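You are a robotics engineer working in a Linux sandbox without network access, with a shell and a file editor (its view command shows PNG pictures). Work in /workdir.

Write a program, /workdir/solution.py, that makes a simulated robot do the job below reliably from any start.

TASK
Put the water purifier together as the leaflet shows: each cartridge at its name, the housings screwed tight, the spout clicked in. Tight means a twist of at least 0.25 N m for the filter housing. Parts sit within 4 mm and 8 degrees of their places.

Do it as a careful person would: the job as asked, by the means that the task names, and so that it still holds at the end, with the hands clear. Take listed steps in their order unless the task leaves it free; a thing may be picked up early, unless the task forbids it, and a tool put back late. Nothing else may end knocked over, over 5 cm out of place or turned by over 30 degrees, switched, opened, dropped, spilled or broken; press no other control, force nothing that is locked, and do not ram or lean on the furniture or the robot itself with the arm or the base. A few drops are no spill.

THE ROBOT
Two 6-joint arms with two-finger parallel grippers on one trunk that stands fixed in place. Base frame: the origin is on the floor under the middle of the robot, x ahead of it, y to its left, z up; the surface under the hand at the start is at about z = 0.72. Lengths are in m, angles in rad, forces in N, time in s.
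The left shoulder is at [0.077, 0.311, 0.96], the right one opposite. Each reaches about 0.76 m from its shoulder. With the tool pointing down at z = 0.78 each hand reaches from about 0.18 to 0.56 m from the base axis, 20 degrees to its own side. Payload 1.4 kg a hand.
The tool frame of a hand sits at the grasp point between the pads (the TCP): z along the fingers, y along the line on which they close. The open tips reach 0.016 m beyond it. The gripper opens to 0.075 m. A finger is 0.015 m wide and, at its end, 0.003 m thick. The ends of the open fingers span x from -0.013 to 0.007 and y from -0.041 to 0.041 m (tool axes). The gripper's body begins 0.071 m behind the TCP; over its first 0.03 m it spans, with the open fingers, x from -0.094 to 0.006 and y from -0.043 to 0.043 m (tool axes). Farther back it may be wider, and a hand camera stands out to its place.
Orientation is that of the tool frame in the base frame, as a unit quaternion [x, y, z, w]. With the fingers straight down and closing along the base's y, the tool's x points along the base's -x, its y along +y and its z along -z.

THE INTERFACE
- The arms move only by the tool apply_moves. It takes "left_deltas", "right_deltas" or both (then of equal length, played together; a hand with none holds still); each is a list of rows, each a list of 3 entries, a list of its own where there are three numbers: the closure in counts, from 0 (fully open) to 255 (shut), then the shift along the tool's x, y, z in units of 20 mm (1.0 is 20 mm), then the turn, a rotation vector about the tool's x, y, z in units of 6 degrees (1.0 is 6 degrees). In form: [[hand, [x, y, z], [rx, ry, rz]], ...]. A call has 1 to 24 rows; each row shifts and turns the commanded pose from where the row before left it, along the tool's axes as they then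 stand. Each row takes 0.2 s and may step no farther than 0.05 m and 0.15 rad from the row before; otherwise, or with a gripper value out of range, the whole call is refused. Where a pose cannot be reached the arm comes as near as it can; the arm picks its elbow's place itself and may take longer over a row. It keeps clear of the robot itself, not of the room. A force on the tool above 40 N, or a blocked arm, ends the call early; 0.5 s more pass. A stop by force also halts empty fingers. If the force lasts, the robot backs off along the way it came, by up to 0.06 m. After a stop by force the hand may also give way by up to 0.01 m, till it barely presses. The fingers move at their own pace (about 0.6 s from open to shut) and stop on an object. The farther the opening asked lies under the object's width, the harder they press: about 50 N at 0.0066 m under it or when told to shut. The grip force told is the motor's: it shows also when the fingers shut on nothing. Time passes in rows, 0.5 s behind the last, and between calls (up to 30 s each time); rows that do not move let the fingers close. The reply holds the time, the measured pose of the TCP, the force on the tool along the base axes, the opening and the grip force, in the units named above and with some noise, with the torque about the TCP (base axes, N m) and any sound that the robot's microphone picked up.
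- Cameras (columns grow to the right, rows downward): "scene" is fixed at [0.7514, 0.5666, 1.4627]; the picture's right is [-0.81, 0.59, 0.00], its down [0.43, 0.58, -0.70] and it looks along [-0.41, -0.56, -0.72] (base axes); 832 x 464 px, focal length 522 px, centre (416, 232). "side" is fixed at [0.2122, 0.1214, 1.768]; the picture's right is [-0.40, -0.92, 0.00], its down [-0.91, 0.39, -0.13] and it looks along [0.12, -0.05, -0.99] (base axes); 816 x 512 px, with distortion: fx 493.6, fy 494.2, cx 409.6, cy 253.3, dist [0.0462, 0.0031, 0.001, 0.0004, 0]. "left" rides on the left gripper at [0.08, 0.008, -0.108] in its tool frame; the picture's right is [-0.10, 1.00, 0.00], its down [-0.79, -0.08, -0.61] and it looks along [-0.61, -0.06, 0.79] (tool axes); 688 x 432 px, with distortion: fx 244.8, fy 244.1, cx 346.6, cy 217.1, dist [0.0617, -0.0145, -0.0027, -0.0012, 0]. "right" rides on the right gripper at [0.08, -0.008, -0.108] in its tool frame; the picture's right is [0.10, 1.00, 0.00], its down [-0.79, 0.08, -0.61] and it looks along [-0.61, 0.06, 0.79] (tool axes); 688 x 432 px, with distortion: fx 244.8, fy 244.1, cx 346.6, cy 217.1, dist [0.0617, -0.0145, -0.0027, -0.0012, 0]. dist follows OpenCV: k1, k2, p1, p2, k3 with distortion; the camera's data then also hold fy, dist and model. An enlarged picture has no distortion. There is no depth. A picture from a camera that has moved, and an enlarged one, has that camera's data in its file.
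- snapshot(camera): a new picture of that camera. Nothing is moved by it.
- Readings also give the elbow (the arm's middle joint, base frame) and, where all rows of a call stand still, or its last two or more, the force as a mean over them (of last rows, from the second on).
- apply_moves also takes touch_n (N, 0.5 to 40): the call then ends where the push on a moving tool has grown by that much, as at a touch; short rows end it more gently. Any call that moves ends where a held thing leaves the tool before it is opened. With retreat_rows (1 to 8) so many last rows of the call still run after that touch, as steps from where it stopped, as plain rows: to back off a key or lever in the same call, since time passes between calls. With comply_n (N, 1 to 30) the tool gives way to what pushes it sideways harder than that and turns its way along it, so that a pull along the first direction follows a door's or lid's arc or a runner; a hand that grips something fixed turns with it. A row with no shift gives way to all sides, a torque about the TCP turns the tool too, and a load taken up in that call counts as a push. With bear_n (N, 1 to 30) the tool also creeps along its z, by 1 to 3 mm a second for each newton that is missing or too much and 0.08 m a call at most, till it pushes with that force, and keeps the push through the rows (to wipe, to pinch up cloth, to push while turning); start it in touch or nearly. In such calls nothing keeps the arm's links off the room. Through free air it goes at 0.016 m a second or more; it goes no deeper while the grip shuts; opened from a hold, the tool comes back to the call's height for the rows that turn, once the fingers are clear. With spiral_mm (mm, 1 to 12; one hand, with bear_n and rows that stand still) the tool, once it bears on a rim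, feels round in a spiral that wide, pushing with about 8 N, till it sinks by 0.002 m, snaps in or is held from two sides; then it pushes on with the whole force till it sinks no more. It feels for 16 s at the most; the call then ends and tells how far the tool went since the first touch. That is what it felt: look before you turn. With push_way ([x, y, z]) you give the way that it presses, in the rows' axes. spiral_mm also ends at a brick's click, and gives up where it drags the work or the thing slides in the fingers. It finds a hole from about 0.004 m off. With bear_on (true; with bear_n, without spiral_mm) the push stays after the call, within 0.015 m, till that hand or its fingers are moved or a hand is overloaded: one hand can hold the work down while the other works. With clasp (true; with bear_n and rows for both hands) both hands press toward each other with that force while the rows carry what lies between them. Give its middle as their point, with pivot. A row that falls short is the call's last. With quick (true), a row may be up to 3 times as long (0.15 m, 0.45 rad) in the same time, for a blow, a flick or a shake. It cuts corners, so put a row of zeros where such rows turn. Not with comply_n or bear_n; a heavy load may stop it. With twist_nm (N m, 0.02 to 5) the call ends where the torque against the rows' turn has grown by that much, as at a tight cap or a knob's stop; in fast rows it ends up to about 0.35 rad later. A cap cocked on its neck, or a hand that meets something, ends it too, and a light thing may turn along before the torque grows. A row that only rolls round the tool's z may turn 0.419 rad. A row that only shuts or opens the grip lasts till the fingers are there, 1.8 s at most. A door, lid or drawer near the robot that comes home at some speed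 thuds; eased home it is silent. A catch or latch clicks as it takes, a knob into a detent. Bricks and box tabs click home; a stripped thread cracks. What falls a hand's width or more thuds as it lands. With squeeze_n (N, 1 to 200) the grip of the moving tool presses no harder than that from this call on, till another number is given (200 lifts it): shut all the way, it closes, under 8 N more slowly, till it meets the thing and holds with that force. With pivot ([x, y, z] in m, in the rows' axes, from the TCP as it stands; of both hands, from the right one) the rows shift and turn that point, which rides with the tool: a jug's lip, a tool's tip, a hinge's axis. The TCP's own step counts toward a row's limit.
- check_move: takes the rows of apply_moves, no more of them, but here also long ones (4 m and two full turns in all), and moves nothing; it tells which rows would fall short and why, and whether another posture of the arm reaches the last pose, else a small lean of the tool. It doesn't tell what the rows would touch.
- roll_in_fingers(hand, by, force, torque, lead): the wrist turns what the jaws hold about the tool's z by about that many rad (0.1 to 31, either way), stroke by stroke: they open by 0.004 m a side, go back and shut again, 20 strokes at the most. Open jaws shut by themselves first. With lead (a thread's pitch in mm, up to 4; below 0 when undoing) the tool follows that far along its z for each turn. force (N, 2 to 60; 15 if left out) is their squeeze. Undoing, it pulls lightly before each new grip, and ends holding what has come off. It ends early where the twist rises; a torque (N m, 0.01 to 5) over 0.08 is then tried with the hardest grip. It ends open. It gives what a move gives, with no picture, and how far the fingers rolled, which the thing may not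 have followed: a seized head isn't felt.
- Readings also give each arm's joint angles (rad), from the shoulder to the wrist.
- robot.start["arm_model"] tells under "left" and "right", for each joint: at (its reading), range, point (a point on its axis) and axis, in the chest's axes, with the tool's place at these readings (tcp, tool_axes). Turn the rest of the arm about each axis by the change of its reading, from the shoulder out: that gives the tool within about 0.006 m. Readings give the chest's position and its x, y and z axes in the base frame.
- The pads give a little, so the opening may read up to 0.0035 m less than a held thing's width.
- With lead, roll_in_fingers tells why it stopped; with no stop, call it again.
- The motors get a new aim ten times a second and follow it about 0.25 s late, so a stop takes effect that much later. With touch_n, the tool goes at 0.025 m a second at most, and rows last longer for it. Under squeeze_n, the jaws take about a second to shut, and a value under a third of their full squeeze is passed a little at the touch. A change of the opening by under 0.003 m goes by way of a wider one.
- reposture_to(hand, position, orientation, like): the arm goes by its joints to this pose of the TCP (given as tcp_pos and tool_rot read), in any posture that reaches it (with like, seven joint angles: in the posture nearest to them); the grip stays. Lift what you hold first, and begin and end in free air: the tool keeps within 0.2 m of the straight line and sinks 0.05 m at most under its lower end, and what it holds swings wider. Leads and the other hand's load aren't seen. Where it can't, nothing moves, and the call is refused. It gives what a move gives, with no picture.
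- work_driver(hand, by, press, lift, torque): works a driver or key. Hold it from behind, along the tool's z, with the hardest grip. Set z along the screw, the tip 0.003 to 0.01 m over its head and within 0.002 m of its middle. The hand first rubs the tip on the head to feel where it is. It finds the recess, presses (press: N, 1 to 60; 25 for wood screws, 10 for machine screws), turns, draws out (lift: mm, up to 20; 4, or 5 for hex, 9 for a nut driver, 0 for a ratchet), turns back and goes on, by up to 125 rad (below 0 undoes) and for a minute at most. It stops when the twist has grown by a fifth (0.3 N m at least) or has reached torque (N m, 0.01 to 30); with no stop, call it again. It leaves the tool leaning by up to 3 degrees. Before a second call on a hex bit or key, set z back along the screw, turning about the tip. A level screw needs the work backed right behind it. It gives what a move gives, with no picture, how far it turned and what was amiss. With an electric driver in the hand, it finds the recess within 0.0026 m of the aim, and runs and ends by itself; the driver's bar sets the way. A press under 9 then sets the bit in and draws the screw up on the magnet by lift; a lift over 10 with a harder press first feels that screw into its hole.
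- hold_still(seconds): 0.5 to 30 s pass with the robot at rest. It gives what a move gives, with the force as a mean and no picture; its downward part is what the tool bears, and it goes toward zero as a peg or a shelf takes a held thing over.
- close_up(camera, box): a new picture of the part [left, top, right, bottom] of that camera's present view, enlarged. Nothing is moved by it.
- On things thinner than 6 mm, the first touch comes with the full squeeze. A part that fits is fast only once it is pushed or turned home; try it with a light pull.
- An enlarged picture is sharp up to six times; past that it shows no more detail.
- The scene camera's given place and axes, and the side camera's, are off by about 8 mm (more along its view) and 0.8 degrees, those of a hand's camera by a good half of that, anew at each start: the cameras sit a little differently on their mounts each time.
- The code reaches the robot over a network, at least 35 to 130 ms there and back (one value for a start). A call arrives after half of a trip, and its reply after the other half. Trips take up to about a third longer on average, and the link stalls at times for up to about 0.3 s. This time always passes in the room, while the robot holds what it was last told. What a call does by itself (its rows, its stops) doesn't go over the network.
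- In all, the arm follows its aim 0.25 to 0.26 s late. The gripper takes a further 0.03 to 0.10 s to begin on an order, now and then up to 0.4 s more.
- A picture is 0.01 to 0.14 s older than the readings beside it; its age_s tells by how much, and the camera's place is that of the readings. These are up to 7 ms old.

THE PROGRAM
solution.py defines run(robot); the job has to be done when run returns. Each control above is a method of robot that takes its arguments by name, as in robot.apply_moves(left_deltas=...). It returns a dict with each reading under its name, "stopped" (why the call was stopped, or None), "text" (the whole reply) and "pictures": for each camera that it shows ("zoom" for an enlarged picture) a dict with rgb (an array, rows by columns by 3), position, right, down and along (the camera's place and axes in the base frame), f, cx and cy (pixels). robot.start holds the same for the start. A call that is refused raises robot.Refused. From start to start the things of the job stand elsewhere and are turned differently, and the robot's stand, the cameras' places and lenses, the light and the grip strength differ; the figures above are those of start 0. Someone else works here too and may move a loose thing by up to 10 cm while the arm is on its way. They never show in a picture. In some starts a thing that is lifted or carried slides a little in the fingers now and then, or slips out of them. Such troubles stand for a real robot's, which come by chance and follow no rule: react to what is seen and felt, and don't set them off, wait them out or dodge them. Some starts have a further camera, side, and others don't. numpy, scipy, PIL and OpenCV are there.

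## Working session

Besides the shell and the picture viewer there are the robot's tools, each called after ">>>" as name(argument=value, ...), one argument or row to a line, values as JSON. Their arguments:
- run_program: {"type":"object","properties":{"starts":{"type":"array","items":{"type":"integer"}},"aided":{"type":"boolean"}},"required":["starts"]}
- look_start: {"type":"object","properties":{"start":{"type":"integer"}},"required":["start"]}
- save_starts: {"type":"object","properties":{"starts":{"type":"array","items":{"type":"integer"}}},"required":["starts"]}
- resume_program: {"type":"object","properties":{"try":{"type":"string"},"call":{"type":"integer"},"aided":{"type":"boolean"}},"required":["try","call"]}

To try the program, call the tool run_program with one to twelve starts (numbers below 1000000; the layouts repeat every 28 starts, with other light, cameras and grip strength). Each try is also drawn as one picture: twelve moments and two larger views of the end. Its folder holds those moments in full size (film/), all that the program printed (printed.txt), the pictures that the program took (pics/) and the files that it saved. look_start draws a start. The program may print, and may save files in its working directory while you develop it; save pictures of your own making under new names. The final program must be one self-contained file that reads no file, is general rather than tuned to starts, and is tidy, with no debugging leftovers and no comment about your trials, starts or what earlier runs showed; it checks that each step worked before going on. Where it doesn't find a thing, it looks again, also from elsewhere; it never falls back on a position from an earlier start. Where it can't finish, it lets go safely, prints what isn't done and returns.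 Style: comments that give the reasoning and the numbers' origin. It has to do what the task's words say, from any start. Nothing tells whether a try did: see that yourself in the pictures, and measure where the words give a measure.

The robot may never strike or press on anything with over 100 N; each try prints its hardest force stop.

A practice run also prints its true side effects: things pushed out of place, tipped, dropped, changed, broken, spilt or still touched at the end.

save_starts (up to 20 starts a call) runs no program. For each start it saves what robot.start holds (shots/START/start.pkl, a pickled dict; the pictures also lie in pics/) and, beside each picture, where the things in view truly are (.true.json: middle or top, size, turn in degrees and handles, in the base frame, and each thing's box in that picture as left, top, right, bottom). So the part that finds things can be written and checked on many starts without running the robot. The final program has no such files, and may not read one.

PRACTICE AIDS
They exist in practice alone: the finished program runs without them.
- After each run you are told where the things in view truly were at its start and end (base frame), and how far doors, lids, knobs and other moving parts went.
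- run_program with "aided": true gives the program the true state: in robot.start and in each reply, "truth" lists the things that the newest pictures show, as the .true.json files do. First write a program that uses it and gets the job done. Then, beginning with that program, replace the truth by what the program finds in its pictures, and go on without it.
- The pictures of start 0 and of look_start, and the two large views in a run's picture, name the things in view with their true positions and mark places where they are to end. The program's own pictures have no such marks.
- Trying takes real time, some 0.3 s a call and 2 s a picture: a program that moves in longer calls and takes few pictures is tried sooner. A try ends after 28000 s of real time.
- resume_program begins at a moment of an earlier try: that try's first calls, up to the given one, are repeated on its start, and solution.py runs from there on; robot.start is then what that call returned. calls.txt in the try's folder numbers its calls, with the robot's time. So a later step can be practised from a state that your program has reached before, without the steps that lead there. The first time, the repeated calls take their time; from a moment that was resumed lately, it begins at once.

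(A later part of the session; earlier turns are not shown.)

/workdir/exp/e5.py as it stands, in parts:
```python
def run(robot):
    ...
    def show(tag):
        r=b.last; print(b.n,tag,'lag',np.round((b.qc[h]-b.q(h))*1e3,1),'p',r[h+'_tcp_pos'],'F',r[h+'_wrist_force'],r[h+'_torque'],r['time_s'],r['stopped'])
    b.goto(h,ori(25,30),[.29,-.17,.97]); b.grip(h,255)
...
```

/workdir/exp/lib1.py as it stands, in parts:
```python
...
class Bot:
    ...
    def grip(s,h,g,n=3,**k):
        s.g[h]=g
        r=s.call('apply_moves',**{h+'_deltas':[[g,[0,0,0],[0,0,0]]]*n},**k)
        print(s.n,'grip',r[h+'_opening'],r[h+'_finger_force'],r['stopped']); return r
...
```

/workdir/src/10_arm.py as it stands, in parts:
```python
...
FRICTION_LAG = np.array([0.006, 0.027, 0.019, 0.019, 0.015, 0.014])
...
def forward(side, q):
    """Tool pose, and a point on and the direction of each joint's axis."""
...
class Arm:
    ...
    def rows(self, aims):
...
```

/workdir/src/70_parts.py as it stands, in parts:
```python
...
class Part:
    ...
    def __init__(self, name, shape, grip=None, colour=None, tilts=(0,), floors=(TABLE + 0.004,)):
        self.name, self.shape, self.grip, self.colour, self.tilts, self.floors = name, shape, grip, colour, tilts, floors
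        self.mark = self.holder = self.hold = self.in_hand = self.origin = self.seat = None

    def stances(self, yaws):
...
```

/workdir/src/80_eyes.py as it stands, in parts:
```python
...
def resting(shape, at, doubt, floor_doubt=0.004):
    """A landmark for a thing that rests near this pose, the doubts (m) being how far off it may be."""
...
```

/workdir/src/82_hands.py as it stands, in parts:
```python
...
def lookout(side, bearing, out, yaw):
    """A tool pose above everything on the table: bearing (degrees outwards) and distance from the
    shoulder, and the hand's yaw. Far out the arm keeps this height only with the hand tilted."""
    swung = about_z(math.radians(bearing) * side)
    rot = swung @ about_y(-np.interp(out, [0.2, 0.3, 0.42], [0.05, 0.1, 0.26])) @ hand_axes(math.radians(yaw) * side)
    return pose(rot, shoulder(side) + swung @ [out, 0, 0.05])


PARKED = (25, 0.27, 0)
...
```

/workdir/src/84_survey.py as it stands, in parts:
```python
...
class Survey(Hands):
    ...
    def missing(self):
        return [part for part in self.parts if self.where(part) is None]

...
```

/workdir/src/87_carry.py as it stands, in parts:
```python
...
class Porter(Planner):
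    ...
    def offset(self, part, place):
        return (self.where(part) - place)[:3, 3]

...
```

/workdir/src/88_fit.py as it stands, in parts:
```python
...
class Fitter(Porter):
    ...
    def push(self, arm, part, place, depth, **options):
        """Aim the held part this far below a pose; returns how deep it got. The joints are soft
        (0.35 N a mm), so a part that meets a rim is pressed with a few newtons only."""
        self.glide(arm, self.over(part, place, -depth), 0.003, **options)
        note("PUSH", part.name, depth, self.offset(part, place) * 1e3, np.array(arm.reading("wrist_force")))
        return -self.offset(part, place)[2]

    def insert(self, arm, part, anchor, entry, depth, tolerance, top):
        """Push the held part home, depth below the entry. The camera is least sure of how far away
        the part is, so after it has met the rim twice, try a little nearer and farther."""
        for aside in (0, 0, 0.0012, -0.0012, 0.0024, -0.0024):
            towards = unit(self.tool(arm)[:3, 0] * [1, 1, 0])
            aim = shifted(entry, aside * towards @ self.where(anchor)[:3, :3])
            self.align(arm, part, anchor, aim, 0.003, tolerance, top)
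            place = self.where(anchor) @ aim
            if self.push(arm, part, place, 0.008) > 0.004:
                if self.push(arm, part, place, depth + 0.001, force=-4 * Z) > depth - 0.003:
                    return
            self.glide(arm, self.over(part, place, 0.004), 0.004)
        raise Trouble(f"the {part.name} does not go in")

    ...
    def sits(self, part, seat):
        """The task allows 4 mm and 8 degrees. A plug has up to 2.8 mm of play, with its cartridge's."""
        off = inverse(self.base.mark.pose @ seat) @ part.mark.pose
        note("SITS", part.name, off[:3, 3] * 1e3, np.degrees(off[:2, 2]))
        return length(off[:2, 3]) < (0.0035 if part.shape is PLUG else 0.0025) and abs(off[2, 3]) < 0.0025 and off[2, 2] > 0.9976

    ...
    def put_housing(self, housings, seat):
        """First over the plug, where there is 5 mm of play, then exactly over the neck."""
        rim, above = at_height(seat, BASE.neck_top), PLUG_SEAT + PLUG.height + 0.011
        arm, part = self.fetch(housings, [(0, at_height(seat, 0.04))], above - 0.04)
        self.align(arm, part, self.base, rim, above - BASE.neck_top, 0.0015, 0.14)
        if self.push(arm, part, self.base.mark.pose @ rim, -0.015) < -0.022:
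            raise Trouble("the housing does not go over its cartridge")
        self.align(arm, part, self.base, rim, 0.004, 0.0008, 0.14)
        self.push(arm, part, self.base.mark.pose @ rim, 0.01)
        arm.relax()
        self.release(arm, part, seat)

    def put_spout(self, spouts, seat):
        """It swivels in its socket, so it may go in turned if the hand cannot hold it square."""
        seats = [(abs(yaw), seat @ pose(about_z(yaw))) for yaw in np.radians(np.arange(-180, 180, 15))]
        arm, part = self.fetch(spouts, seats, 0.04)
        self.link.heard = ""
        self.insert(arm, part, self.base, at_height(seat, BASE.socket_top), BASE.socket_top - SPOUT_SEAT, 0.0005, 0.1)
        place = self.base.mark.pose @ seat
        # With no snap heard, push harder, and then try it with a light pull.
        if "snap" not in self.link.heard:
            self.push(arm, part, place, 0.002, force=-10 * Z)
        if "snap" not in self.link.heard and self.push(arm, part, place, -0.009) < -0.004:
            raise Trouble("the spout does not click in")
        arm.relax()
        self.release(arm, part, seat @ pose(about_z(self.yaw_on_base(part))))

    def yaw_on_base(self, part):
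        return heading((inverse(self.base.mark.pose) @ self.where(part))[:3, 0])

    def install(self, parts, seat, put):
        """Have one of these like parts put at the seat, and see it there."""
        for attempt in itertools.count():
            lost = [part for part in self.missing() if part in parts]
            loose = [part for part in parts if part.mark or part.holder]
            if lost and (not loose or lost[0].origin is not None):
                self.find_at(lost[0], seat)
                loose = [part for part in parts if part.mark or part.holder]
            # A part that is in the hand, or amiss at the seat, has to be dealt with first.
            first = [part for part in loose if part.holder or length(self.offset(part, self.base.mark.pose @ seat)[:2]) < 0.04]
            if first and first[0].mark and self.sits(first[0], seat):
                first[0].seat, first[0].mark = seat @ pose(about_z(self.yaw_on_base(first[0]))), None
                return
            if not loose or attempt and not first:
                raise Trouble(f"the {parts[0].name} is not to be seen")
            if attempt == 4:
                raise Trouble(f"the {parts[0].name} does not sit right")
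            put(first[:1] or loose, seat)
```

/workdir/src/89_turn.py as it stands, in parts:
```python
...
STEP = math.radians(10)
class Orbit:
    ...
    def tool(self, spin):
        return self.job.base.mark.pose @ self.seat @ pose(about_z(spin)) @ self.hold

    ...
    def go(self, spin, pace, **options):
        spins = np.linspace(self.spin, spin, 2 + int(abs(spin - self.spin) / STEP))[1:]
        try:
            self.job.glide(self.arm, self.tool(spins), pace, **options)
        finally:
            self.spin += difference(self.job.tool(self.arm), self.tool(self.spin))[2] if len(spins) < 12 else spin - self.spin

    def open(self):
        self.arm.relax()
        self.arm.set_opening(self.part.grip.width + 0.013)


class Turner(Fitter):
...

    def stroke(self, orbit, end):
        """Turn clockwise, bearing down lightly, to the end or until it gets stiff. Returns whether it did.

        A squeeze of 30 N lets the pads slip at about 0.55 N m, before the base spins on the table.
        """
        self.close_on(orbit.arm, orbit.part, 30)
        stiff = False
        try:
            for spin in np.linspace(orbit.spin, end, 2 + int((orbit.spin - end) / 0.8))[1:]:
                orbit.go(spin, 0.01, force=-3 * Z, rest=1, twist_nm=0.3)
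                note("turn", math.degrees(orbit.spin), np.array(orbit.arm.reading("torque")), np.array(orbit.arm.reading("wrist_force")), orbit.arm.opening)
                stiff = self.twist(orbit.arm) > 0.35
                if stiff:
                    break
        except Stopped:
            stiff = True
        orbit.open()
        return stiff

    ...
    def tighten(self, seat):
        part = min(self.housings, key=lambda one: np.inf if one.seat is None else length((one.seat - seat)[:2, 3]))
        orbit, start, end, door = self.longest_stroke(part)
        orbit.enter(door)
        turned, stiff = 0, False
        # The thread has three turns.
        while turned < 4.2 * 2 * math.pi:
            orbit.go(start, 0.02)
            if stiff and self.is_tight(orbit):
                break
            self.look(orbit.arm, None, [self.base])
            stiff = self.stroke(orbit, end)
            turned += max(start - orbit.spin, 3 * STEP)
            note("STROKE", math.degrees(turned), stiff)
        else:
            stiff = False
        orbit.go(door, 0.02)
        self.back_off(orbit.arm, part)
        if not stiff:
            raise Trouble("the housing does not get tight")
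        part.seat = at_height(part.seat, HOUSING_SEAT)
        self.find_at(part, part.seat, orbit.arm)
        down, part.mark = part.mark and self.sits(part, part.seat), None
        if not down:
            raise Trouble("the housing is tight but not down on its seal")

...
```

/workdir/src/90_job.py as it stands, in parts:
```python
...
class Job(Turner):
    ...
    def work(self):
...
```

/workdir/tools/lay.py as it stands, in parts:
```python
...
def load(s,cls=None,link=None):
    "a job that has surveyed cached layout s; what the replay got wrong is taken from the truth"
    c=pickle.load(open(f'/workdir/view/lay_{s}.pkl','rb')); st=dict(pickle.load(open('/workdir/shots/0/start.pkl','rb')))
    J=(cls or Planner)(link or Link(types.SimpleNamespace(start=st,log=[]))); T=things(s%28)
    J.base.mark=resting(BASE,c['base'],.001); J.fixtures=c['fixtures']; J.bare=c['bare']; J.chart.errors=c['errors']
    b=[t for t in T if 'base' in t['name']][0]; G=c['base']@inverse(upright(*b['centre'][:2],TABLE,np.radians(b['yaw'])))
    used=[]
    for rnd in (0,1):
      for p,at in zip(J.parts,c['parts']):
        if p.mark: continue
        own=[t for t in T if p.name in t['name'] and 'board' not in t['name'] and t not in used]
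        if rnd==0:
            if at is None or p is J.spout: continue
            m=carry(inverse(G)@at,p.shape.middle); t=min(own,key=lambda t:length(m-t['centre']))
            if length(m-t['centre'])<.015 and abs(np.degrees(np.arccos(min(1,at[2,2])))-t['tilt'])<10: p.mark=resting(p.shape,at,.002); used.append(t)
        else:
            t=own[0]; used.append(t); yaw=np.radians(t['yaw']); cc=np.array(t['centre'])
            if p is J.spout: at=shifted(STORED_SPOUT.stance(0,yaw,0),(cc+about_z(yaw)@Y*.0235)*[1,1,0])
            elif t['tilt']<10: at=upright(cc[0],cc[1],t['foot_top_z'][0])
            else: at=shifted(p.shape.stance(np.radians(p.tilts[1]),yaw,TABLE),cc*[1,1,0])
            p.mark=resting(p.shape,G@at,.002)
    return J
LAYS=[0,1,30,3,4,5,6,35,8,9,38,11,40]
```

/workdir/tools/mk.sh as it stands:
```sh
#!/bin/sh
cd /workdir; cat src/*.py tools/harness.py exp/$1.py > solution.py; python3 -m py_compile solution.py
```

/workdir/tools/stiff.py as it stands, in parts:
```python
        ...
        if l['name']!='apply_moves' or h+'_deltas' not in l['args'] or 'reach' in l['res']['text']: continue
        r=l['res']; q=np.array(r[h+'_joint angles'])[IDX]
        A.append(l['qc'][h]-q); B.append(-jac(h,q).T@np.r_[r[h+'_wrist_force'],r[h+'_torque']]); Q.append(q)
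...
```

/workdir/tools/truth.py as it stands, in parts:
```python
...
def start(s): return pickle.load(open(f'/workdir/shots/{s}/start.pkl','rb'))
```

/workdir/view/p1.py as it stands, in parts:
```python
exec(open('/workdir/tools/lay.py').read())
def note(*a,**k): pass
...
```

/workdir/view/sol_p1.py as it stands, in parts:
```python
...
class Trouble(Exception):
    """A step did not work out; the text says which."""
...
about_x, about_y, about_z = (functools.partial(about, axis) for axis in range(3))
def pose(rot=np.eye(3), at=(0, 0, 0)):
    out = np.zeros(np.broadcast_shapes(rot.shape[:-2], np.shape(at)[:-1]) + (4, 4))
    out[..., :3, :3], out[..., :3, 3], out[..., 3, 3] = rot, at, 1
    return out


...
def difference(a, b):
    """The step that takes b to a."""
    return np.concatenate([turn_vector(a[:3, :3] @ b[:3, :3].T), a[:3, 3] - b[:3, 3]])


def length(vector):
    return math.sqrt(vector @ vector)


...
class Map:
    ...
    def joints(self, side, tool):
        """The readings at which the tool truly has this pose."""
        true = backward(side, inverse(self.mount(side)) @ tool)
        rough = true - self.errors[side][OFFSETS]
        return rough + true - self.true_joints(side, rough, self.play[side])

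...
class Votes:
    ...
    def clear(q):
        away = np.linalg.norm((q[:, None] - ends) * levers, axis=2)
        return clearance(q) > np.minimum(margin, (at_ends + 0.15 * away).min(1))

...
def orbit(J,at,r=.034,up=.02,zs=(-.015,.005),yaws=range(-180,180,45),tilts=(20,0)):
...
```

```bash
cd /workdir; python3 - <<'E'
def sub(path, old, new, count=1):
    s=open(path).read(); assert old in s, (path, old); open(path,'w').write(s.replace(old,new,count))
sub('src/89_turn.py','''            self.spin += difference(self.job.tool(self.arm), self.tool(self.spin))[2] if len(spins) < 12 else spin - self.spin
''','''            self.spin = spin + difference(self.job.tool(self.arm), self.tool(spin))[2]
''')
s=open('src/88_fit.py').read()
a=s.index('    def install(')
s=s[:a]+'''    def install(self, parts, seat, put):
        """Have one of these like parts put at the seat, and see it there."""
        lost = [part for part in self.missing() if part in parts]
        if lost:
            # It may have slipped into its place, where a survey does not look.
            self.find_at(lost[0], seat)
        for attempt in range(5):
            loose = [part for part in parts if part.mark or part.holder]
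            # A part that is in the hand, or amiss at the seat, has to be dealt with first.
            first = [part for part in loose if part.holder or length(self.offset(part, self.base.mark.pose @ seat)[:2]) < 0.04][:1]
            if first and first[0].mark and self.sits(first[0], seat):
                first[0].seat, first[0].mark = seat @ pose(about_z(self.yaw_on_base(first[0]))), None
                return
            if not first and (attempt or not loose):
                raise Trouble(f"the {parts[0].name} is not to be seen")
            if attempt < 4:
                put(first or loose, seat)
        raise Trouble(f"the {parts[0].name} does not sit right")
'''
s=s.replace('''        if self.push(arm, part, self.base.mark.pose @ rim, -0.015) < -0.022:
            raise Trouble("the housing does not go over its cartridge")
''','''        for height in (0.07, 0.012):
            if self.push(arm, part, self.base.mark.pose @ rim, -height) < -height - 0.008:
                raise Trouble("the housing does not go over its cartridge")
''')
open('src/88_fit.py','w').write(s)
E
cat > tools/mock.py <<'E'
exec(open('/workdir/tools/lay.py').read())
import traceback
VERB='-v' in sys.argv
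_n=note
LOGS=[]
def note(*a,**k):
    t=' '.join(map(_fmt,a)); LOGS.append(t)
    if VERB: print(t)
class MLink(Link):
    def __init__(s):
        st=dict(pickle.load(open('/workdir/shots/0/start.pkl','rb'))); super().__init__(types.SimpleNamespace(start=st,log=[])); s.rows=0; s.calls=0; s.turned=0; s.pics=0; s.J=None; s.low=(1,'')
    def put(s,arm,q):
        s.readings[arm.name+'_joint angles']=np.insert(q,2,0); s.readings[arm.name+'_tcp_pos']=forward(arm.side,q)[0][:3,3]
    def play(s,aims,**o):
        n=max(map(len,aims.values())); s.rows+=n; s.calls+=1+(n-1)//24; s.readings['time_s']=s.rows*.2+s.calls*.7+s.pics*.5
        for arm,own in aims.items():
            q=q0=arm.q; arm.rows(own)
            for a in own:
                lag=FRICTION_LAG*(1.5 if o.get('quick') else 1); q=np.clip(q,a-lag,a+lag)
            arm.aim=own[-1]; s.put(arm,q)
            if 'twist_nm' in o: s.turned-=difference(forward(arm.side,q)[0],forward(arm.side,q0)[0])[2]
            s.readings[arm.name+'_torque']=[0,0,.6 if s.turned>19 and arm.closure==255 else .1]
            s.readings[arm.name+'_opening']=s.width-.001 if arm.closure==255 else .075*(1-arm.closure/255)
            s.heard+='snap'
class V:
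    def forget(s): pass
class MJob(Job):
    def survey(s):
        for a in s.arms: s.link.put(a,s.chart.joints(a.side,lookout(a.side,*PARKED))); a.aim=a.q
    def picture(s,arm,points=None): s.link.pics+=1; return V()
    def look(s,arm,points,things): s.link.pics+=1; return things
    def observe_held(s,v,p): return True
    def find_base(s,v): return True
    def inspect(s,arm,part): s.link.pics+=1; return True
    def close_on(s,arm,part,sq): s.link.width=part.grip.width; super().close_on(arm,part,sq)
    def find_at(s,part,seat,arm=None): s.link.pics+=1; part.mark=resting(part.shape,s.base.mark.pose@seat,.001)
    def tighten(s,seat): s.link.turned=0; super().tighten(seat)
for s in [int(a) for a in sys.argv[1:] if a[0]!='-'] or LAYS:
    L=MLink(); J=load(s,MJob,L); t0=time.process_time(); LOGS.clear()
    try: J.work()
    except Exception: traceback.print_exc()
    print(s,'cpu %.0f time %.0f rows %d calls %d pics %d'%(time.process_time()-t0,L.readings['time_s'],L.rows,L.calls,L.pics),flush=True)
    if not VERB:
        for t in LOGS:
            if t.startswith(('ORBIT','SWIVEL')): print('   ',t)
E
export OMP_NUM_THREADS=1; timeout 500 python3 tools/mock.py 0 -v 2>&1 | grep -v "^settle\|^turn" | cut -c1-170 | head -150
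```

```text
===== fit the seal ring at neck 3 0
PLAN seal ring 0.5167 left 20 True [ 0.4   -0.028  0.766] 1 0
travel left 1 5 5 [0.43  0.239 0.78 ]
gripped seal ring 0.054 0
travel left 1 2 1 [ 0.399 -0.025  0.807]
ALIGN seal ring [-0. -0.  3.] [0.032 0.037] 2
SITS seal ring [0. 0. 0.] [0. 0.]
===== fit the seal ring at neck 2 26.6
PLAN seal ring 0.5142 left 20 True [ 0.324 -0.063  0.766] 1 0
travel left 4 8 5 [0.519 0.229 0.779]
gripped seal ring 0.054 0
travel left 1 2 1 [ 0.322 -0.06   0.807]
ALIGN seal ring [0.1 0.1 3. ] [0.034 0.023] 2
SITS seal ring [0. 0. 0.] [0. 0.]
===== fit the seal ring at neck 1 52.5
PLAN seal ring 0.5204 left 20 True [ 0.247 -0.098  0.766] 1 0
travel left 4 8 5 [0.34  0.249 0.78 ]
gripped seal ring 0.054 0
travel left 1 2 1 [ 0.246 -0.095  0.807]
ALIGN seal ring [-0.  0.  3.] [0.077 0.035] 2
SITS seal ring [0. 0. 0.] [0. 0.]
===== fit the mineral cartridge at neck 3 77.1
PLAN mineral cartridge 0.3253 left 10 True [ 0.4   -0.028  0.751] 1 0
travel left 4 6 3 [0.252 0.33  0.847]
gripped mineral cartridge 0.0336 0
travel left 1 1 1 [ 0.397 -0.025  0.864]
ALIGN mineral cartridge [0.1 0.1 3. ] [ 0.    -0.001] 2
PUSH mineral cartridge 0.008 [ 0.2  0.2 -8. ] [0.6 0.1 0. ]
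PUSH mineral cartridge 0.02 [ -7.2   7.8 -33.5] [0.6 0.1 0. ]
SITS mineral cartridge [0. 0. 0.] [0. 0.]
===== fit the carbon cartridge at neck 2 110.2
PLAN carbon cartridge 0.2809 left 20 True [ 0.324 -0.063  0.751] 1 0
travel left 2 3 2 [0.453 0.381 0.852]
gripped carbon cartridge 0.0336 0
travel left 1 2 1 [ 0.321 -0.06   0.864]
ALIGN carbon cartridge [0.2 0.1 3. ] [ 0.001 -0.001] 2
PUSH carbon cartridge 0.008 [ 0.3  0.2 -8. ] [0.6 0.1 0. ]
PUSH carbon cartridge 0.02 [ -9.5  14.  -33.7] [0.6 0.1 0. ]
SITS carbon cartridge [0. 0. 0.] [0. 0.]
===== fit the sediment cartridge at neck 1 140.4
PLAN sediment cartridge 0.2742 left 20 True [ 0.247 -0.098  0.751] 1 0
travel left 2 4 3 [0.378 0.431 0.845]
gripped sediment cartridge 0.0336 0
travel left 1 2 1 [ 0.245 -0.095  0.864]
ALIGN sediment cartridge [0.2 0.1 3. ] [ 0.001 -0.003] 2
PUSH sediment cartridge 0.008 [ 0.3  0.2 -8. ] [0.6 0.1 0. ]
PUSH sediment cartridge 0.02 [ -6.5  15.5 -33.2] [0.6 0.1 0. ]
SITS sediment cartridge [0. 0. 0.] [0. 0.]
===== fit the end plug at neck 3 172.5
PLAN end plug 0.3724 left 20 True [ 0.4   -0.028  0.839] 1 0
travel left 2 6 5 [0.451 0.114 0.785]
gripped end plug 0.014 0
travel left 1 2 1 [ 0.398 -0.026  0.902]
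ALIGN end plug [0.1 0.1 3. ] [ 0.001 -0.001] 2
PUSH end plug 0.008 [ 0.2  0.2 -8. ] [0.6 0.1 0. ]
PUSH end plug 0.0125 [ -8.4   8.8 -27.6] [0.6 0.1 0. ]
SITS end plug [0. 0. 0.] [0. 0.]
===== fit the end plug at neck 2 198.7
PLAN end plug 0.4033 right 10 True [ 0.324 -0.063  0.839] 1 0
travel left 1 1 1 [0.3 0.4 1. ]
travel right 1 5 5 [0.221 0.09  0.787]
gripped end plug 0.014 0
travel right 1 2 1 [ 0.322 -0.064  0.902]
ALIGN end plug [ 0.  -0.1  3. ] [0.005 0.004] 2
PUSH end plug 0.008 [ 0.1 -0.1 -8. ] [ 0.2 -0.3  1.3]
PUSH end plug 0.0125 [ -6.8  -6.2 -21.3] [ 0.2 -0.3  1.3]
SITS end plug [0. 0. 0.] [0. 0.]
===== fit the end plug at neck 1 231
PLAN end plug 0.6363 left 30 True [ 0.247 -0.098  0.839] 1 0
travel right 1 1 1 [ 0.3 -0.4  1. ]
travel left 1 5 5 [0.534 0.026 0.781]
gripped end plug 0.014 0
travel left 1 2 1 [ 0.246 -0.094  0.902]
ALIGN end plug [0.2 0.1 3. ] [ 0.001 -0.002] 2
PUSH end plug 0.008 [ 0.3  0.1 -8. ] [0.6 0.1 0. ]
PUSH end plug 0.0125 [ -5.1  12.  -27.7] [0.6 0.1 0. ]
SITS end plug [0. 0. 0.] [0. 0.]
===== fit the housing at neck 3 262.9
PLAN housing 0.2844 right 20 True [ 0.4   -0.028  0.76 ] 1 0
travel left 1 1 1 [0.3 0.4 1. ]
travel right 1 1 1 [ 0.547 -0.203  0.885]
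gripped housing 0.0502 0
travel right 2 3 1 [ 0.397 -0.03   0.984]
ALIGN housing [ -0.   -0.  113.9] [0.003 0.002] 2
PUSH housing -0.07 [ 0.1 -0.1 70. ] [ 0.2 -0.3  1.3]
PUSH housing -0.012 [ 0.2 -0.3 12. ] [ 0.2 -0.3  1.3]
ALIGN housing [ 0.2 -0.3  4. ] [0.006 0.005] 2
PUSH housing 0.01 [  0.2  -0.4 -10. ] [ 0.2 -0.3  1.3]
SITS housing [0. 0. 0.] [0. 0.]
===== tighten the housing at neck 3 303.6
ORBIT right 0 0 [480. 260. 280.] 0.8007
travel right 1 2 1 [ 0.398 -0.024  0.934]
gripped housing 0.0502 0
STROKE 219.9 False
gripped housing 0.0502 0
STROKE 439.9 False
gripped housing 0.0502 0
STROKE 659.8 False
gripped housing 0.0502 0
STROKE 879.8 False
gripped housing 0.0502 0
STROKE 1100 True
gripped housing 0.0502 0
TIGHT? 0.04 -2.292 0.1 [0.  0.  0.6] 0.0502
SITS housing [0. 0. 0.] [0. 0.]
===== fit the housing at neck 2 539
PLAN housing 0.2859 right 10 True [ 0.324 -0.063  0.76 ] 1 0
travel right 1 1 1 [ 0.398 -0.274  0.897]
gripped housing 0.0502 0
travel right 2 3 1 [ 0.321 -0.065  0.984]
ALIGN housing [ -0.1  -0.  113.9] [0.013 0.01 ] 2
PUSH housing -0.07 [ 0.1 -0.2 70. ] [ 0.2 -0.3  1.3]
PUSH housing -0.012 [ 0.3 -0.4 12. ] [ 0.2 -0.3  1.3]
ALIGN housing [ 0.3 -0.4  4. ] [0.007 0.004] 2
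PUSH housing 0.01 [  0.3  -0.4 -10. ] [ 0.2 -0.3  1.3]
SITS housing [0. 0. 0.] [0. 0.]
===== tighten the housing at neck 2 574.2
ORBIT right 0 0 [ 130. -100.   10.] 0.8686
travel right 1 2 1 [ 0.32  -0.065  0.934]
gripped housing 0.0502 0
STROKE 229.9 False
gripped housing 0.0502 0
STROKE 459.9 False
gripped housing 0.0502 0
STROKE 689.8 False
gripped housing 0.0502 0
STROKE 919.8 False
gripped housing 0.0502 0
STROKE 1111 True
gripped housing 0.0502 0
TIGHT? 0.04 -2.343 0.1 [0.  0.  0.6] 0.0502
SITS housing [0. 0. 0.] [0. 0.]
===== fit the housing at neck 1 801.4
PLAN housing 0.3221 right 10 True [ 0.247 -0.098  0.76 ] 1 0
travel right 1 1 1 [ 0.294 -0.261  0.898]
gripped housing 0.0502 0
travel right 2 3 1 [ 0.244 -0.1    0.984]
ALIGN housing [  0.    0.  113.9] [0.004 0.004] 2
PUSH housing -0.07 [ 0.2 -0.2 70. ] [ 0.2 -0.3  1.3]
PUSH housing -0.012 [ 0.4 -0.4 12. ] [ 0.2 -0.3  1.3]
ALIGN housing [-0.1  0.   4. ] [ 0.018 -0.009] 2
PUSH housing 0.01 [ -0.  -0. -10.] [ 0.2 -0.3  1.3]
SITS housing [0. 0. 0.] [0. 0.]
===== tighten the housing at neck 1 836
ORBIT right 0 0 [ 140. -100.   20.] 0.8613
travel right 1 2 1 [ 0.245 -0.101  0.934]
gripped housing 0.0502 0
STROKE 239.9 False
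gripped housing 0.0502 0
STROKE 479.9 False
```

```bash
cd /workdir; python3 - <<'E'
def sub(path, old, new, count=1):
    s=open(path).read(); assert old in s, (path, old); open(path,'w').write(s.replace(old,new,count))
sub('src/88_fit.py','''            if self.push(arm, part, place, 0.008) > 0.004:
                if self.push(arm, part, place, depth + 0.001, force=-4 * Z) > depth - 0.003:
                    return
''','''            if self.push(arm, part, place, 0.008) > 0.004:
                for force in (None, -4 * Z):
                    if self.push(arm, part, place, depth + 0.001, force=force) > depth - 0.0025:
                        return
''')
sub('src/88_fit.py','''        if "snap" not in self.link.heard:
            self.push(arm, part, place, 0.002, force=-10 * Z)
''','''        for force in (4, 10):
            if "snap" not in self.link.heard:
                self.push(arm, part, place, 0.001, force=-force * Z)
''')
sub('src/89_turn.py','def stroke(self, orbit, end):','def stroke(self, orbit, end, pace):')
sub('src/89_turn.py','''            for spin in np.linspace(orbit.spin, end, 2 + int((orbit.spin - end) / 0.8))[1:]:
                orbit.go(spin, 0.01, force''','''            for spin in np.linspace(orbit.spin, end, 2 + int((orbit.spin - end) / (80 * pace)))[1:]:
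                orbit.go(spin, pace, force''')
sub('src/89_turn.py','''        turned, stiff = 0, False
        # The thread has three turns.
        while turned < 4.2 * 2 * math.pi:
''','''        stiff, most = False, part.turns + 4.2
        while part.turns < most:
''')
sub('src/89_turn.py','''            stiff = self.stroke(orbit, end)
            turned += max(start - orbit.spin, 3 * STEP)
            note("STROKE", math.degrees(turned), stiff)
''','''            # The thread has three turns; a stop comes late, so the last of them goes slowly.
            stiff = self.stroke(orbit, end, 0.02 if part.turns + (start - end) / (2 * math.pi) < 2.8 else 0.01)
            part.turns += max(start - orbit.spin, 3 * STEP) / (2 * math.pi)
            note("STROKE", part.turns * 360, stiff)
''')
sub('src/70_parts.py','self.origin = self.seat = None','self.origin = self.seat = None\n        self.turns = 0.0')
E
export OMP_NUM_THREADS=1; (timeout 560 python3 tools/mock.py 0 1 30 3 4 5 6 > view/m1.txt 2>&1 &  timeout 560 python3 tools/mock.py 35 8 9 38 11 40 > view/m2.txt 2>&1; wait); cat view/m1.txt view/m2.txt | cut -c1-200
```

```text
The purifier is put together.
0 cpu 39 time 989 rows 3547 calls 344 pics 78
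    ORBIT right 0 0 [480. 260. 280.] 0.8007
    ORBIT right 0 0 [ 130. -100.   10.] 0.8686
    ORBIT right 0 0 [ 140. -100.   20.] 0.8613
    SWIVEL left 6 15.02
The purifier is put together.
1 cpu 61 time 1023 rows 3655 calls 360 pics 80
    ORBIT right 0 0 [500. 270. 340.] 0.7739
    ORBIT right 0 0 [150. -80.  30.] 0.8553
    ORBIT right 0 0 [160. -70.  30.] 0.8389
The purifier is put together.
30 cpu 27 time 989 rows 3486 calls 359 pics 81
    ORBIT right 20 0 [300. 150. 220.] 1.383
    ORBIT right 0 0 [340. 120. 340.] 0.96
    ORBIT right 0 0 [350. 130. 320.] 0.8787
    SWIVEL left 7 -44.99
The purifier is put together.
3 cpu 43 time 1025 rows 3592 calls 376 pics 87
    ORBIT right 40 0 [270. 160. 210.] 2.048
    ORBIT right 20 0 [300. 140. 220.] 1.406
    ORBIT left 0 0 [260.  40. 250.] 0.9309
    SWIVEL left 7 -30
The purifier is put together.
4 cpu 28 time 970 rows 3439 calls 348 pics 78
    ORBIT right 0 0 [240.  10. 240.] 0.8975
    ORBIT right 0 0 [230.   0. 200.] 0.8761
    ORBIT right 0 0 [220. -10. 150.] 0.8437
The purifier is put together.
5 cpu 25 time 979 rows 3499 calls 343 pics 78
    ORBIT right 10 0.15 [360. 140. 250.] 1.198
    ORBIT left 0 0 [300.  70. 290.] 0.9536
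    ORBIT left 0 0 [300.  70. 200.] 0.8812
    SWIVEL left 2 105
The purifier is put together.
6 cpu 20 time 934 rows 3328 calls 329 pics 76
    ORBIT right 10 0.15 [230.  10. 130.] 1.221
    ORBIT left 0 0 [180. -50. 180.] 0.999
    ORBIT left 0 0 [190. -40. 180.] 0.8823
The purifier is put together.
35 cpu 47 time 989 rows 3524 calls 352 pics 76
    ORBIT left 0 0 [530. 300. 310.] 0.8276
    ORBIT right 0 0 [240.  10.  20.] 0.9158
    ORBIT right 0 0 [230.   0. 170.] 0.8679
The purifier is put together.
8 cpu 58 time 1014 rows 3611 calls 359 pics 80
    ORBIT left 0 0 [520. 290. 300.] 0.8395
    ORBIT left 0 0 [530. 300. 350.] 0.8732
    ORBIT left 0 0 [180. -50.  60.] 0.843
The purifier is put together.
9 cpu 24 time 1020 rows 3583 calls 374 pics 83
    ORBIT right 30 0 [270. 150. 210.] 1.792
    ORBIT right 10 0 [330. 110. 220.] 1.081
    ORBIT right 0 0 [340. 110. 150.] 0.8881
    SWIVEL left 9 -30
The purifier is put together.
38 cpu 42 time 1023 rows 3632 calls 367 pics 80
    ORBIT left 0 0 [480. 250. 250.] 0.9245
    ORBIT left 0 0 [ 120. -110.   50.] 0.8968
    ORBIT left 0 0 [ 120. -110.    0.] 0.8667
The purifier is put together.
11 cpu 27 time 951 rows 3415 calls 329 pics 76
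    ORBIT right 0 0 [250.  20. 240.] 0.8246
    ORBIT right 0 0 [240.  20. 170.] 0.8727
    ORBIT right 0 0 [230.   0. 140.] 0.843
The purifier is put together.
40 cpu 57 time 1088 rows 3853 calls 392 pics 87
    ORBIT right 30 0 [190.  70. 130.] 1.737
    ORBIT right 10 0 [230.  10. 120.] 1.083
    ORBIT right 0 0 [220.   0.  10.] 0.9078
```

```bash
cd /workdir; tools/mk.sh full
```

```text
(no output)
```

>>> run_program(
  starts=[0,6,11,5],
  aided=true,
)

```text
start 0: the program ran to its end; ended at 802 s after 434 calls; force stops 0; side effects: none; picture: runs/026_start0/film.png
truly, at the start (base frame, m): purifier base middle [0.357, -0.06, 0.745], turned 26.0 degrees; seal ring middle [0.363, 0.251, 0.738], turned -95.0 degrees; sediment cartridge middle [0.405, 0.445, 0.77], turned -48.0 degrees; end plug middle [0.236, 0.099, 0.733], turned -8.0 degrees; seal ring middle [0.453, 0.243, 0.738], turned -95.0 degrees; carbon cartridge middle [0.482, 0.387, 0.778], turned -22.0 degrees; end plug middle [0.568, 0.024, 0.733], turned -44.0 degrees; seal ring middle [0.542, 0.235, 0.738], turned -95.0 degrees; mineral cartridge middle [0.265, 0.344, 0.77], turned -43.0 degrees; end plug middle [0.477, 0.115, 0.733], turned -111.0 degrees; filter housing middle [0.33, -0.253, 0.794], turned -94.0 degrees; filter housing middle [0.435, -0.271, 0.794], turned -74.0 degrees; filter housing middle [0.592, -0.192, 0.786], turned -177.0 degrees; purifier spout middle [0.315, -0.342, 0.834], turned -94.0 degrees; housing board middle [0.417, -0.299, 0.736], turned -94.0 degrees; side rail middle [0.44, 0.611, 0.742], turned 0.0 degrees
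truly, at the end (base frame, m): purifier base middle [0.357, -0.06, 0.745], turned 26.0 degrees; seal ring middle [0.265, -0.097, 0.752], turned -150.0 degrees; sediment cartridge middle [0.265, -0.097, 0.8], turned -128.0 degrees; end plug middle [0.232, 0.102, 0.733], turned -4.0 degrees; seal ring middle [0.416, -0.023, 0.752], turned -151.0 degrees; carbon cartridge middle [0.34, -0.059, 0.8], turned -75.0 degrees; end plug middle [0.568, 0.024, 0.733], turned -44.0 degrees; seal ring middle [0.341, -0.06, 0.752], turned -147.0 degrees; mineral cartridge middle [0.417, -0.022, 0.8], turned -160.0 degrees; end plug middle [0.416, -0.023, 0.852], turned -107.0 degrees; filter housing middle [0.33, -0.253, 0.794], turned -94.0 degrees; filter housing middle [0.435, -0.271, 0.794], turned -74.0 degrees; filter housing middle [0.592, -0.192, 0.786], turned -177.0 degrees; purifier spout middle [0.315, -0.342, 0.834], turned -94.0 degrees; housing board middle [0.417, -0.299, 0.736], turned -94.0 degrees; cartridge board middle [0.458, 0.307, 0.731], turned -95.0 degrees
Mishap: a place is out of reach.
Mishap: the fingers missed the end plug.
Mishap: the fingers missed the end plug.
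Mishap: a pose was out of reach.
Mishap: a pose was out of reach.
Mishap: the fingers missed the end plug.
Mishap: a pose was out of reach.
Giving up: five attempts have failed.
Not done: fit the end plug at neck 2; fit the end plug at neck 1; fit the housing at neck 3; tighten the housing at neck 3; fit the housing at neck 2; tighten the housing at neck 2; fit the housing at neck 1; tighten the housing at neck 1; click the spout in; turn the spout to the front.
time 802.2 calls 435 434 wall 1410 robot 1177

start 6: the program ran to its end; ended at 1966 s after 870 calls; force stops 0; side effects: none; picture: runs/026_start6/film.png
truly, at the start (base frame, m): purifier base middle [0.468, 0.067, 0.745], turned -90.0 degrees; seal ring middle [0.377, 0.275, 0.738], turned -89.0 degrees; sediment cartridge middle [0.452, 0.495, 0.77], turned 42.0 degrees; end plug middle [0.247, 0.293, 0.733], turned 101.0 degrees; seal ring middle [0.467, 0.277, 0.738], turned -89.0 degrees; carbon cartridge middle [0.548, 0.506, 0.77], turned 141.0 degrees; end plug middle [0.579, 0.157, 0.733], turned -110.0 degrees; seal ring middle [0.557, 0.279, 0.738], turned -89.0 degrees; mineral cartridge middle [0.269, 0.425, 0.77], turned -68.0 degrees; end plug middle [0.304, 0.516, 0.733], turned -122.0 degrees; filter housing middle [0.244, -0.18, 0.786], turned 117.0 degrees; filter housing middle [0.338, -0.118, 0.786], turned 17.0 degrees; filter housing middle [0.463, -0.28, 0.794], turned 176.0 degrees; purifier spout middle [0.38, -0.334, 0.834], turned -88.0 degrees; cartridge board middle [0.466, 0.341, 0.731], turned -89.0 degrees; housing board middle [0.477, -0.281, 0.736], turned -88.0 degrees
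truly, at the end (base frame, m): purifier base middle [0.467, 0.067, 0.745], turned -91.0 degrees; seal ring middle [0.475, 0.081, 0.752], turned -106.0 degrees; sediment cartridge middle [0.476, 0.165, 0.8], turned 1.0 degrees; end plug middle [0.476, 0.165, 0.852], turned 159.0 degrees; seal ring middle [0.474, -0.003, 0.752], turned -120.0 degrees; carbon cartridge middle [0.475, 0.081, 0.8], turned 70.0 degrees; end plug middle [0.475, 0.081, 0.852], turned -85.0 degrees; seal ring middle [0.476, 0.165, 0.752], turned -103.0 degrees; mineral cartridge middle [0.474, -0.002, 0.8], turned -175.0 degrees; end plug middle [0.474, -0.002, 0.852], turned 159.0 degrees; filter housing middle [0.475, 0.081, 0.821], turned 131.0 degrees; filter housing middle [0.474, -0.003, 0.821], turned 40.0 degrees; filter housing middle [0.476, 0.165, 0.821], turned -117.0 degrees; purifier spout middle [0.452, -0.295, 0.75], turned 29.0 degrees; tea packet middle [0.43, -0.54, 0.731], turned -82.0 degrees; cartridge board middle [0.466, 0.341, 0.731], turned -89.0 degrees
Mishap: the fingers missed the seal ring.
Mishap: the end plug is not where it was.
Mishap: the housing does not get to its place.
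Mishap: a place is out of reach.
Mishap: a place is out of reach.
Mishap: a place is out of reach.
Mishap: a place is out of reach.
Mishap: a place is out of reach.
Giving up: five attempts have failed.
Not done: click the spout in; turn the spout to the front.
time 1965.7 calls 871 870 wall 3973 robot 3651

start 11: the program ran to its end; ended at 1128 s after 561 calls; force stops 0; side effects: none; picture: runs/026_start11/film.png
truly, at the start (base frame, m): purifier base middle [0.417, -0.14, 0.745], turned -103.0 degrees; seal ring middle [0.273, 0.086, 0.738], turned -87.0 degrees; sediment cartridge middle [0.54, 0.324, 0.77], turned 155.0 degrees; end plug middle [0.266, -0.121, 0.733], turned -67.0 degrees; seal ring middle [0.363, 0.091, 0.738], turned -87.0 degrees; carbon cartridge middle [0.59, 0.189, 0.77], turned 169.0 degrees; end plug middle [0.199, -0.031, 0.733], turned -62.0 degrees; seal ring middle [0.453, 0.095, 0.738], turned -87.0 degrees; mineral cartridge middle [0.31, 0.3, 0.77], turned -85.0 degrees; end plug middle [0.211, 0.112, 0.733], turned -1.0 degrees; filter housing middle [0.216, -0.289, 0.786], turned -97.0 degrees; filter housing middle [0.371, -0.383, 0.794], turned -26.0 degrees; filter housing middle [0.396, -0.477, 0.794], turned 39.0 degrees; purifier spout middle [0.273, -0.496, 0.834], turned -92.0 degrees; housing board middle [0.373, -0.449, 0.736], turned -92.0 degrees; cartridge board middle [0.36, 0.155, 0.731], turned -87.0 degrees
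truly, at the end (base frame, m): purifier base middle [0.417, -0.14, 0.745], turned -103.0 degrees; seal ring middle [0.446, -0.046, 0.752], turned -118.0 degrees; sediment cartridge middle [0.446, -0.046, 0.8], turned 111.0 degrees; end plug middle [0.445, -0.047, 0.852], turned -47.0 degrees; seal ring middle [0.428, -0.128, 0.752], turned -108.0 degrees; carbon cartridge middle [0.428, -0.129, 0.8], turned 153.0 degrees; end plug middle [0.199, -0.031, 0.733], turned -62.0 degrees; seal ring middle [0.409, -0.21, 0.752], turned -95.0 degrees; mineral cartridge middle [0.409, -0.21, 0.8], turned -144.0 degrees; end plug middle [0.211, 0.112, 0.733], turned -1.0 degrees; filter housing middle [0.216, -0.289, 0.786], turned -97.0 degrees; filter housing middle [0.371, -0.383, 0.794], turned -26.0 degrees; filter housing middle [0.396, -0.477, 0.794], turned 39.0 degrees; purifier spout middle [0.273, -0.496, 0.834], turned -92.0 degrees; side rail middle [0.39, 0.461, 0.742], turned 0.0 degrees; housing board middle [0.373, -0.449, 0.736], turned -92.0 degrees
Mishap: a pose was out of reach.
Mishap: a pose was out of reach.
Mishap: a pose was out of reach.
Mishap: a pose was out of reach.
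Mishap: a pose was out of reach.
Giving up: five attempts have failed.
Not done: fit the end plug at neck 2; fit the end plug at neck 3; fit the housing at neck 1; tighten the housing at neck 1; fit the housing at neck 2; tighten the housing at neck 2; fit the housing at neck 3; tighten the housing at neck 3; click the spout in; turn the spout to the front.
time 1127.8 calls 562 561 wall 1922 robot 1581

start 5: the program ran to its end; ended at 3810 s after 1798 calls; force stops 0; side effects: none; picture: runs/026_start5/film.png
truly, at the start (base frame, m): purifier base middle [0.414, 0.045, 0.745], turned 143.0 degrees; seal ring middle [0.385, 0.256, 0.738], turned -90.0 degrees; sediment cartridge middle [0.512, 0.471, 0.77], turned -132.0 degrees; end plug middle [0.294, 0.228, 0.733], turned 30.0 degrees; seal ring middle [0.475, 0.256, 0.738], turned -90.0 degrees; carbon cartridge middle [0.648, 0.392, 0.77], turned 80.0 degrees; end plug middle [0.319, 0.379, 0.733], turned -89.0 degrees; seal ring middle [0.565, 0.256, 0.738], turned -90.0 degrees; mineral cartridge middle [0.382, 0.448, 0.77], turned 28.0 degrees; end plug middle [0.599, 0.097, 0.733], turned 68.0 degrees; filter housing middle [0.358, -0.156, 0.786], turned 76.0 degrees; filter housing middle [0.449, -0.321, 0.794], turned 160.0 degrees; filter housing middle [0.559, -0.155, 0.786], turned 36.0 degrees; purifier spout middle [0.364, -0.35, 0.834], turned -106.0 degrees; post cap middle [0.355, 0.732, 0.737], turned -90.0 degrees; corner post middle [0.355, 0.795, 0.793], turned -90.0 degrees
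truly, at the end (base frame, m): purifier base middle [0.412, 0.045, 0.745], turned 143.0 degrees; seal ring middle [0.485, -0.021, 0.752], turned -126.0 degrees; sediment cartridge middle [0.484, -0.021, 0.8], turned 164.0 degrees; end plug middle [0.418, 0.03, 0.852], turned 41.0 degrees; seal ring middle [0.418, 0.031, 0.752], turned -122.0 degrees; carbon cartridge middle [0.418, 0.031, 0.8], turned 30.0 degrees; end plug middle [0.484, -0.021, 0.852], turned -145.0 degrees; seal ring middle [0.351, 0.082, 0.752], turned -121.0 degrees; mineral cartridge middle [0.352, 0.081, 0.8], turned -48.0 degrees; end plug middle [0.351, 0.081, 0.852], turned 61.0 degrees; filter housing middle [0.418, 0.031, 0.821], turned 76.0 degrees; filter housing middle [0.351, 0.082, 0.821], turned -155.0 degrees; filter housing middle [0.484, -0.021, 0.821], turned 33.0 degrees; purifier spout middle [0.367, -0.465, 0.732], turned -115.0 degrees; housing board middle [0.475, -0.329, 0.736], turned -105.0 degrees; cartridge board middle [0.475, 0.32, 0.731], turned -90.0 degrees
Mishap: the end plug does not come to rest over its place.
Mishap: the end plug is not to be seen.
Mishap: the housing does not come to rest over its place.
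Mishap: the spout does not get to its place.
Mishap: the spout does not get to its place.
Mishap: the base is not where it should be.
Mishap: the base is not where it should be.
Mishap: the base is not where it should be.
Giving up: five attempts have failed.
Not done: click the spout in; turn the spout to the front.
time 3810.1 calls 1799 1798 wall 8300 robot 7653
```

```bash
cd /workdir; for s in 0 11; do echo "#### $s"; grep -n -E "=====|TROUBLE|PLAN|STOPPED|CRASH" runs/026_start$s/notes.txt | cut -c1-150 | sed 's/^[0-9]*://'; done
```

```text
#### 0
20 ===== fit the seal ring at neck 3 54.8
20 PLAN seal ring 0.5192 left 20 True [ 0.4   -0.026  0.766] 1 0
45 ===== fit the seal ring at neck 2 93.9
45 PLAN seal ring 0.5136 left 20 True [ 0.324 -0.062  0.766] 1 0
73 PLAN seal ring 0.7359 left 20 True [ 0.324 -0.062  0.766] 1 0
102 ===== fit the seal ring at neck 1 169.6
102 PLAN seal ring 0.5205 left 20 True [ 0.248 -0.098  0.766] 1 0
127 ===== fit the mineral cartridge at neck 3 204.7
127 PLAN mineral cartridge 0.3293 left 10 True [ 0.4   -0.026  0.751] 1 0
163 ===== fit the carbon cartridge at neck 2 256.4
163 PLAN carbon cartridge 0.2817 left 20 True [ 0.324 -0.062  0.751] 1 0
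184 ===== fit the sediment cartridge at neck 1 293
184 PLAN sediment cartridge 0.274 left 20 True [ 0.248 -0.098  0.751] 1 0
209 ===== fit the end plug at neck 3 334.5
209 PLAN end plug 0.3675 left 20 True [ 0.4   -0.026  0.84 ] 1 0
228 TROUBLE a place is out of reach
228 PLAN end plug 1.438 left 20 False [0.384 0.072 0.72 ] 1 0
256 PLAN end plug 0.3699 right 20 True [ 0.4   -0.026  0.84 ] 1 0
264 TROUBLE the fingers missed the end plug
285 PLAN end plug 0.3697 right 20 True [ 0.4   -0.026  0.84 ] 1 0
321 ===== fit the end plug at neck 2 540.8
321 PLAN end plug 0.4108 right 10 True [ 0.323 -0.062  0.84 ] 1 0
328 TROUBLE the fingers missed the end plug
350 PLAN end plug 0.4453 right 10 True [ 0.323 -0.062  0.84 ] 1 0
352 TROUBLE a pose was out of reach
373 PLAN end plug 0.4294 right 10 True [ 0.323 -0.062  0.84 ] 1 0
375 TROUBLE a pose was out of reach
400 PLAN end plug 0.3929 right 10 True [ 0.323 -0.062  0.84 ] 1 0
409 TROUBLE the fingers missed the end plug
431 PLAN end plug 0.5441 right 10 True [ 0.323 -0.062  0.84 ] 1 0
433 TROUBLE a pose was out of reach
#### 11
65 ===== fit the seal ring at neck 1 149
65 PLAN seal ring 0.4636 right 20 True [ 0.436 -0.047  0.766] 1 0
102 ===== fit the seal ring at neck 2 203
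102 PLAN seal ring 0.5068 right 20 True [ 0.417 -0.128  0.766] 1 0
119 ===== fit the seal ring at neck 3 230.9
119 PLAN seal ring 0.5753 right 20 True [ 0.397 -0.21   0.766] 1 0
137 ===== fit the sediment cartridge at neck 1 259.2
137 PLAN sediment cartridge 0.2452 left 20 True [ 0.436 -0.047  0.751] 1 0
162 ===== fit the carbon cartridge at neck 2 300.2
162 PLAN carbon cartridge 0.8725 left 30 True [ 0.417 -0.129  0.751] 1 0
187 ===== fit the mineral cartridge at neck 3 340.4
187 PLAN mineral cartridge 1.188 right 40 True [ 0.397 -0.211  0.751] 1 0
220 ===== fit the end plug at neck 1 395.4
220 PLAN end plug 0.4068 left 20 True [ 0.436 -0.047  0.84 ] 1 0
270 ===== fit the end plug at neck 2 464.3
270 PLAN end plug 1.195 right 30 True [ 0.417 -0.129  0.84 ] 1 0
274 TROUBLE a pose was out of reach
346 PLAN end plug 1.091 right 30 True [ 0.416 -0.128  0.839] 1 0
348 TROUBLE a pose was out of reach
421 PLAN end plug 1.136 right 30 True [ 0.416 -0.127  0.839] 1 0
424 TROUBLE a pose was out of reach
505 PLAN end plug 1.17 right 30 True [ 0.416 -0.127  0.839] 1 0
508 TROUBLE a pose was out of reach
554 PLAN end plug 1.14 right 30 True [ 0.416 -0.127  0.839] 1 0
559 TROUBLE a pose was out of reach
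```

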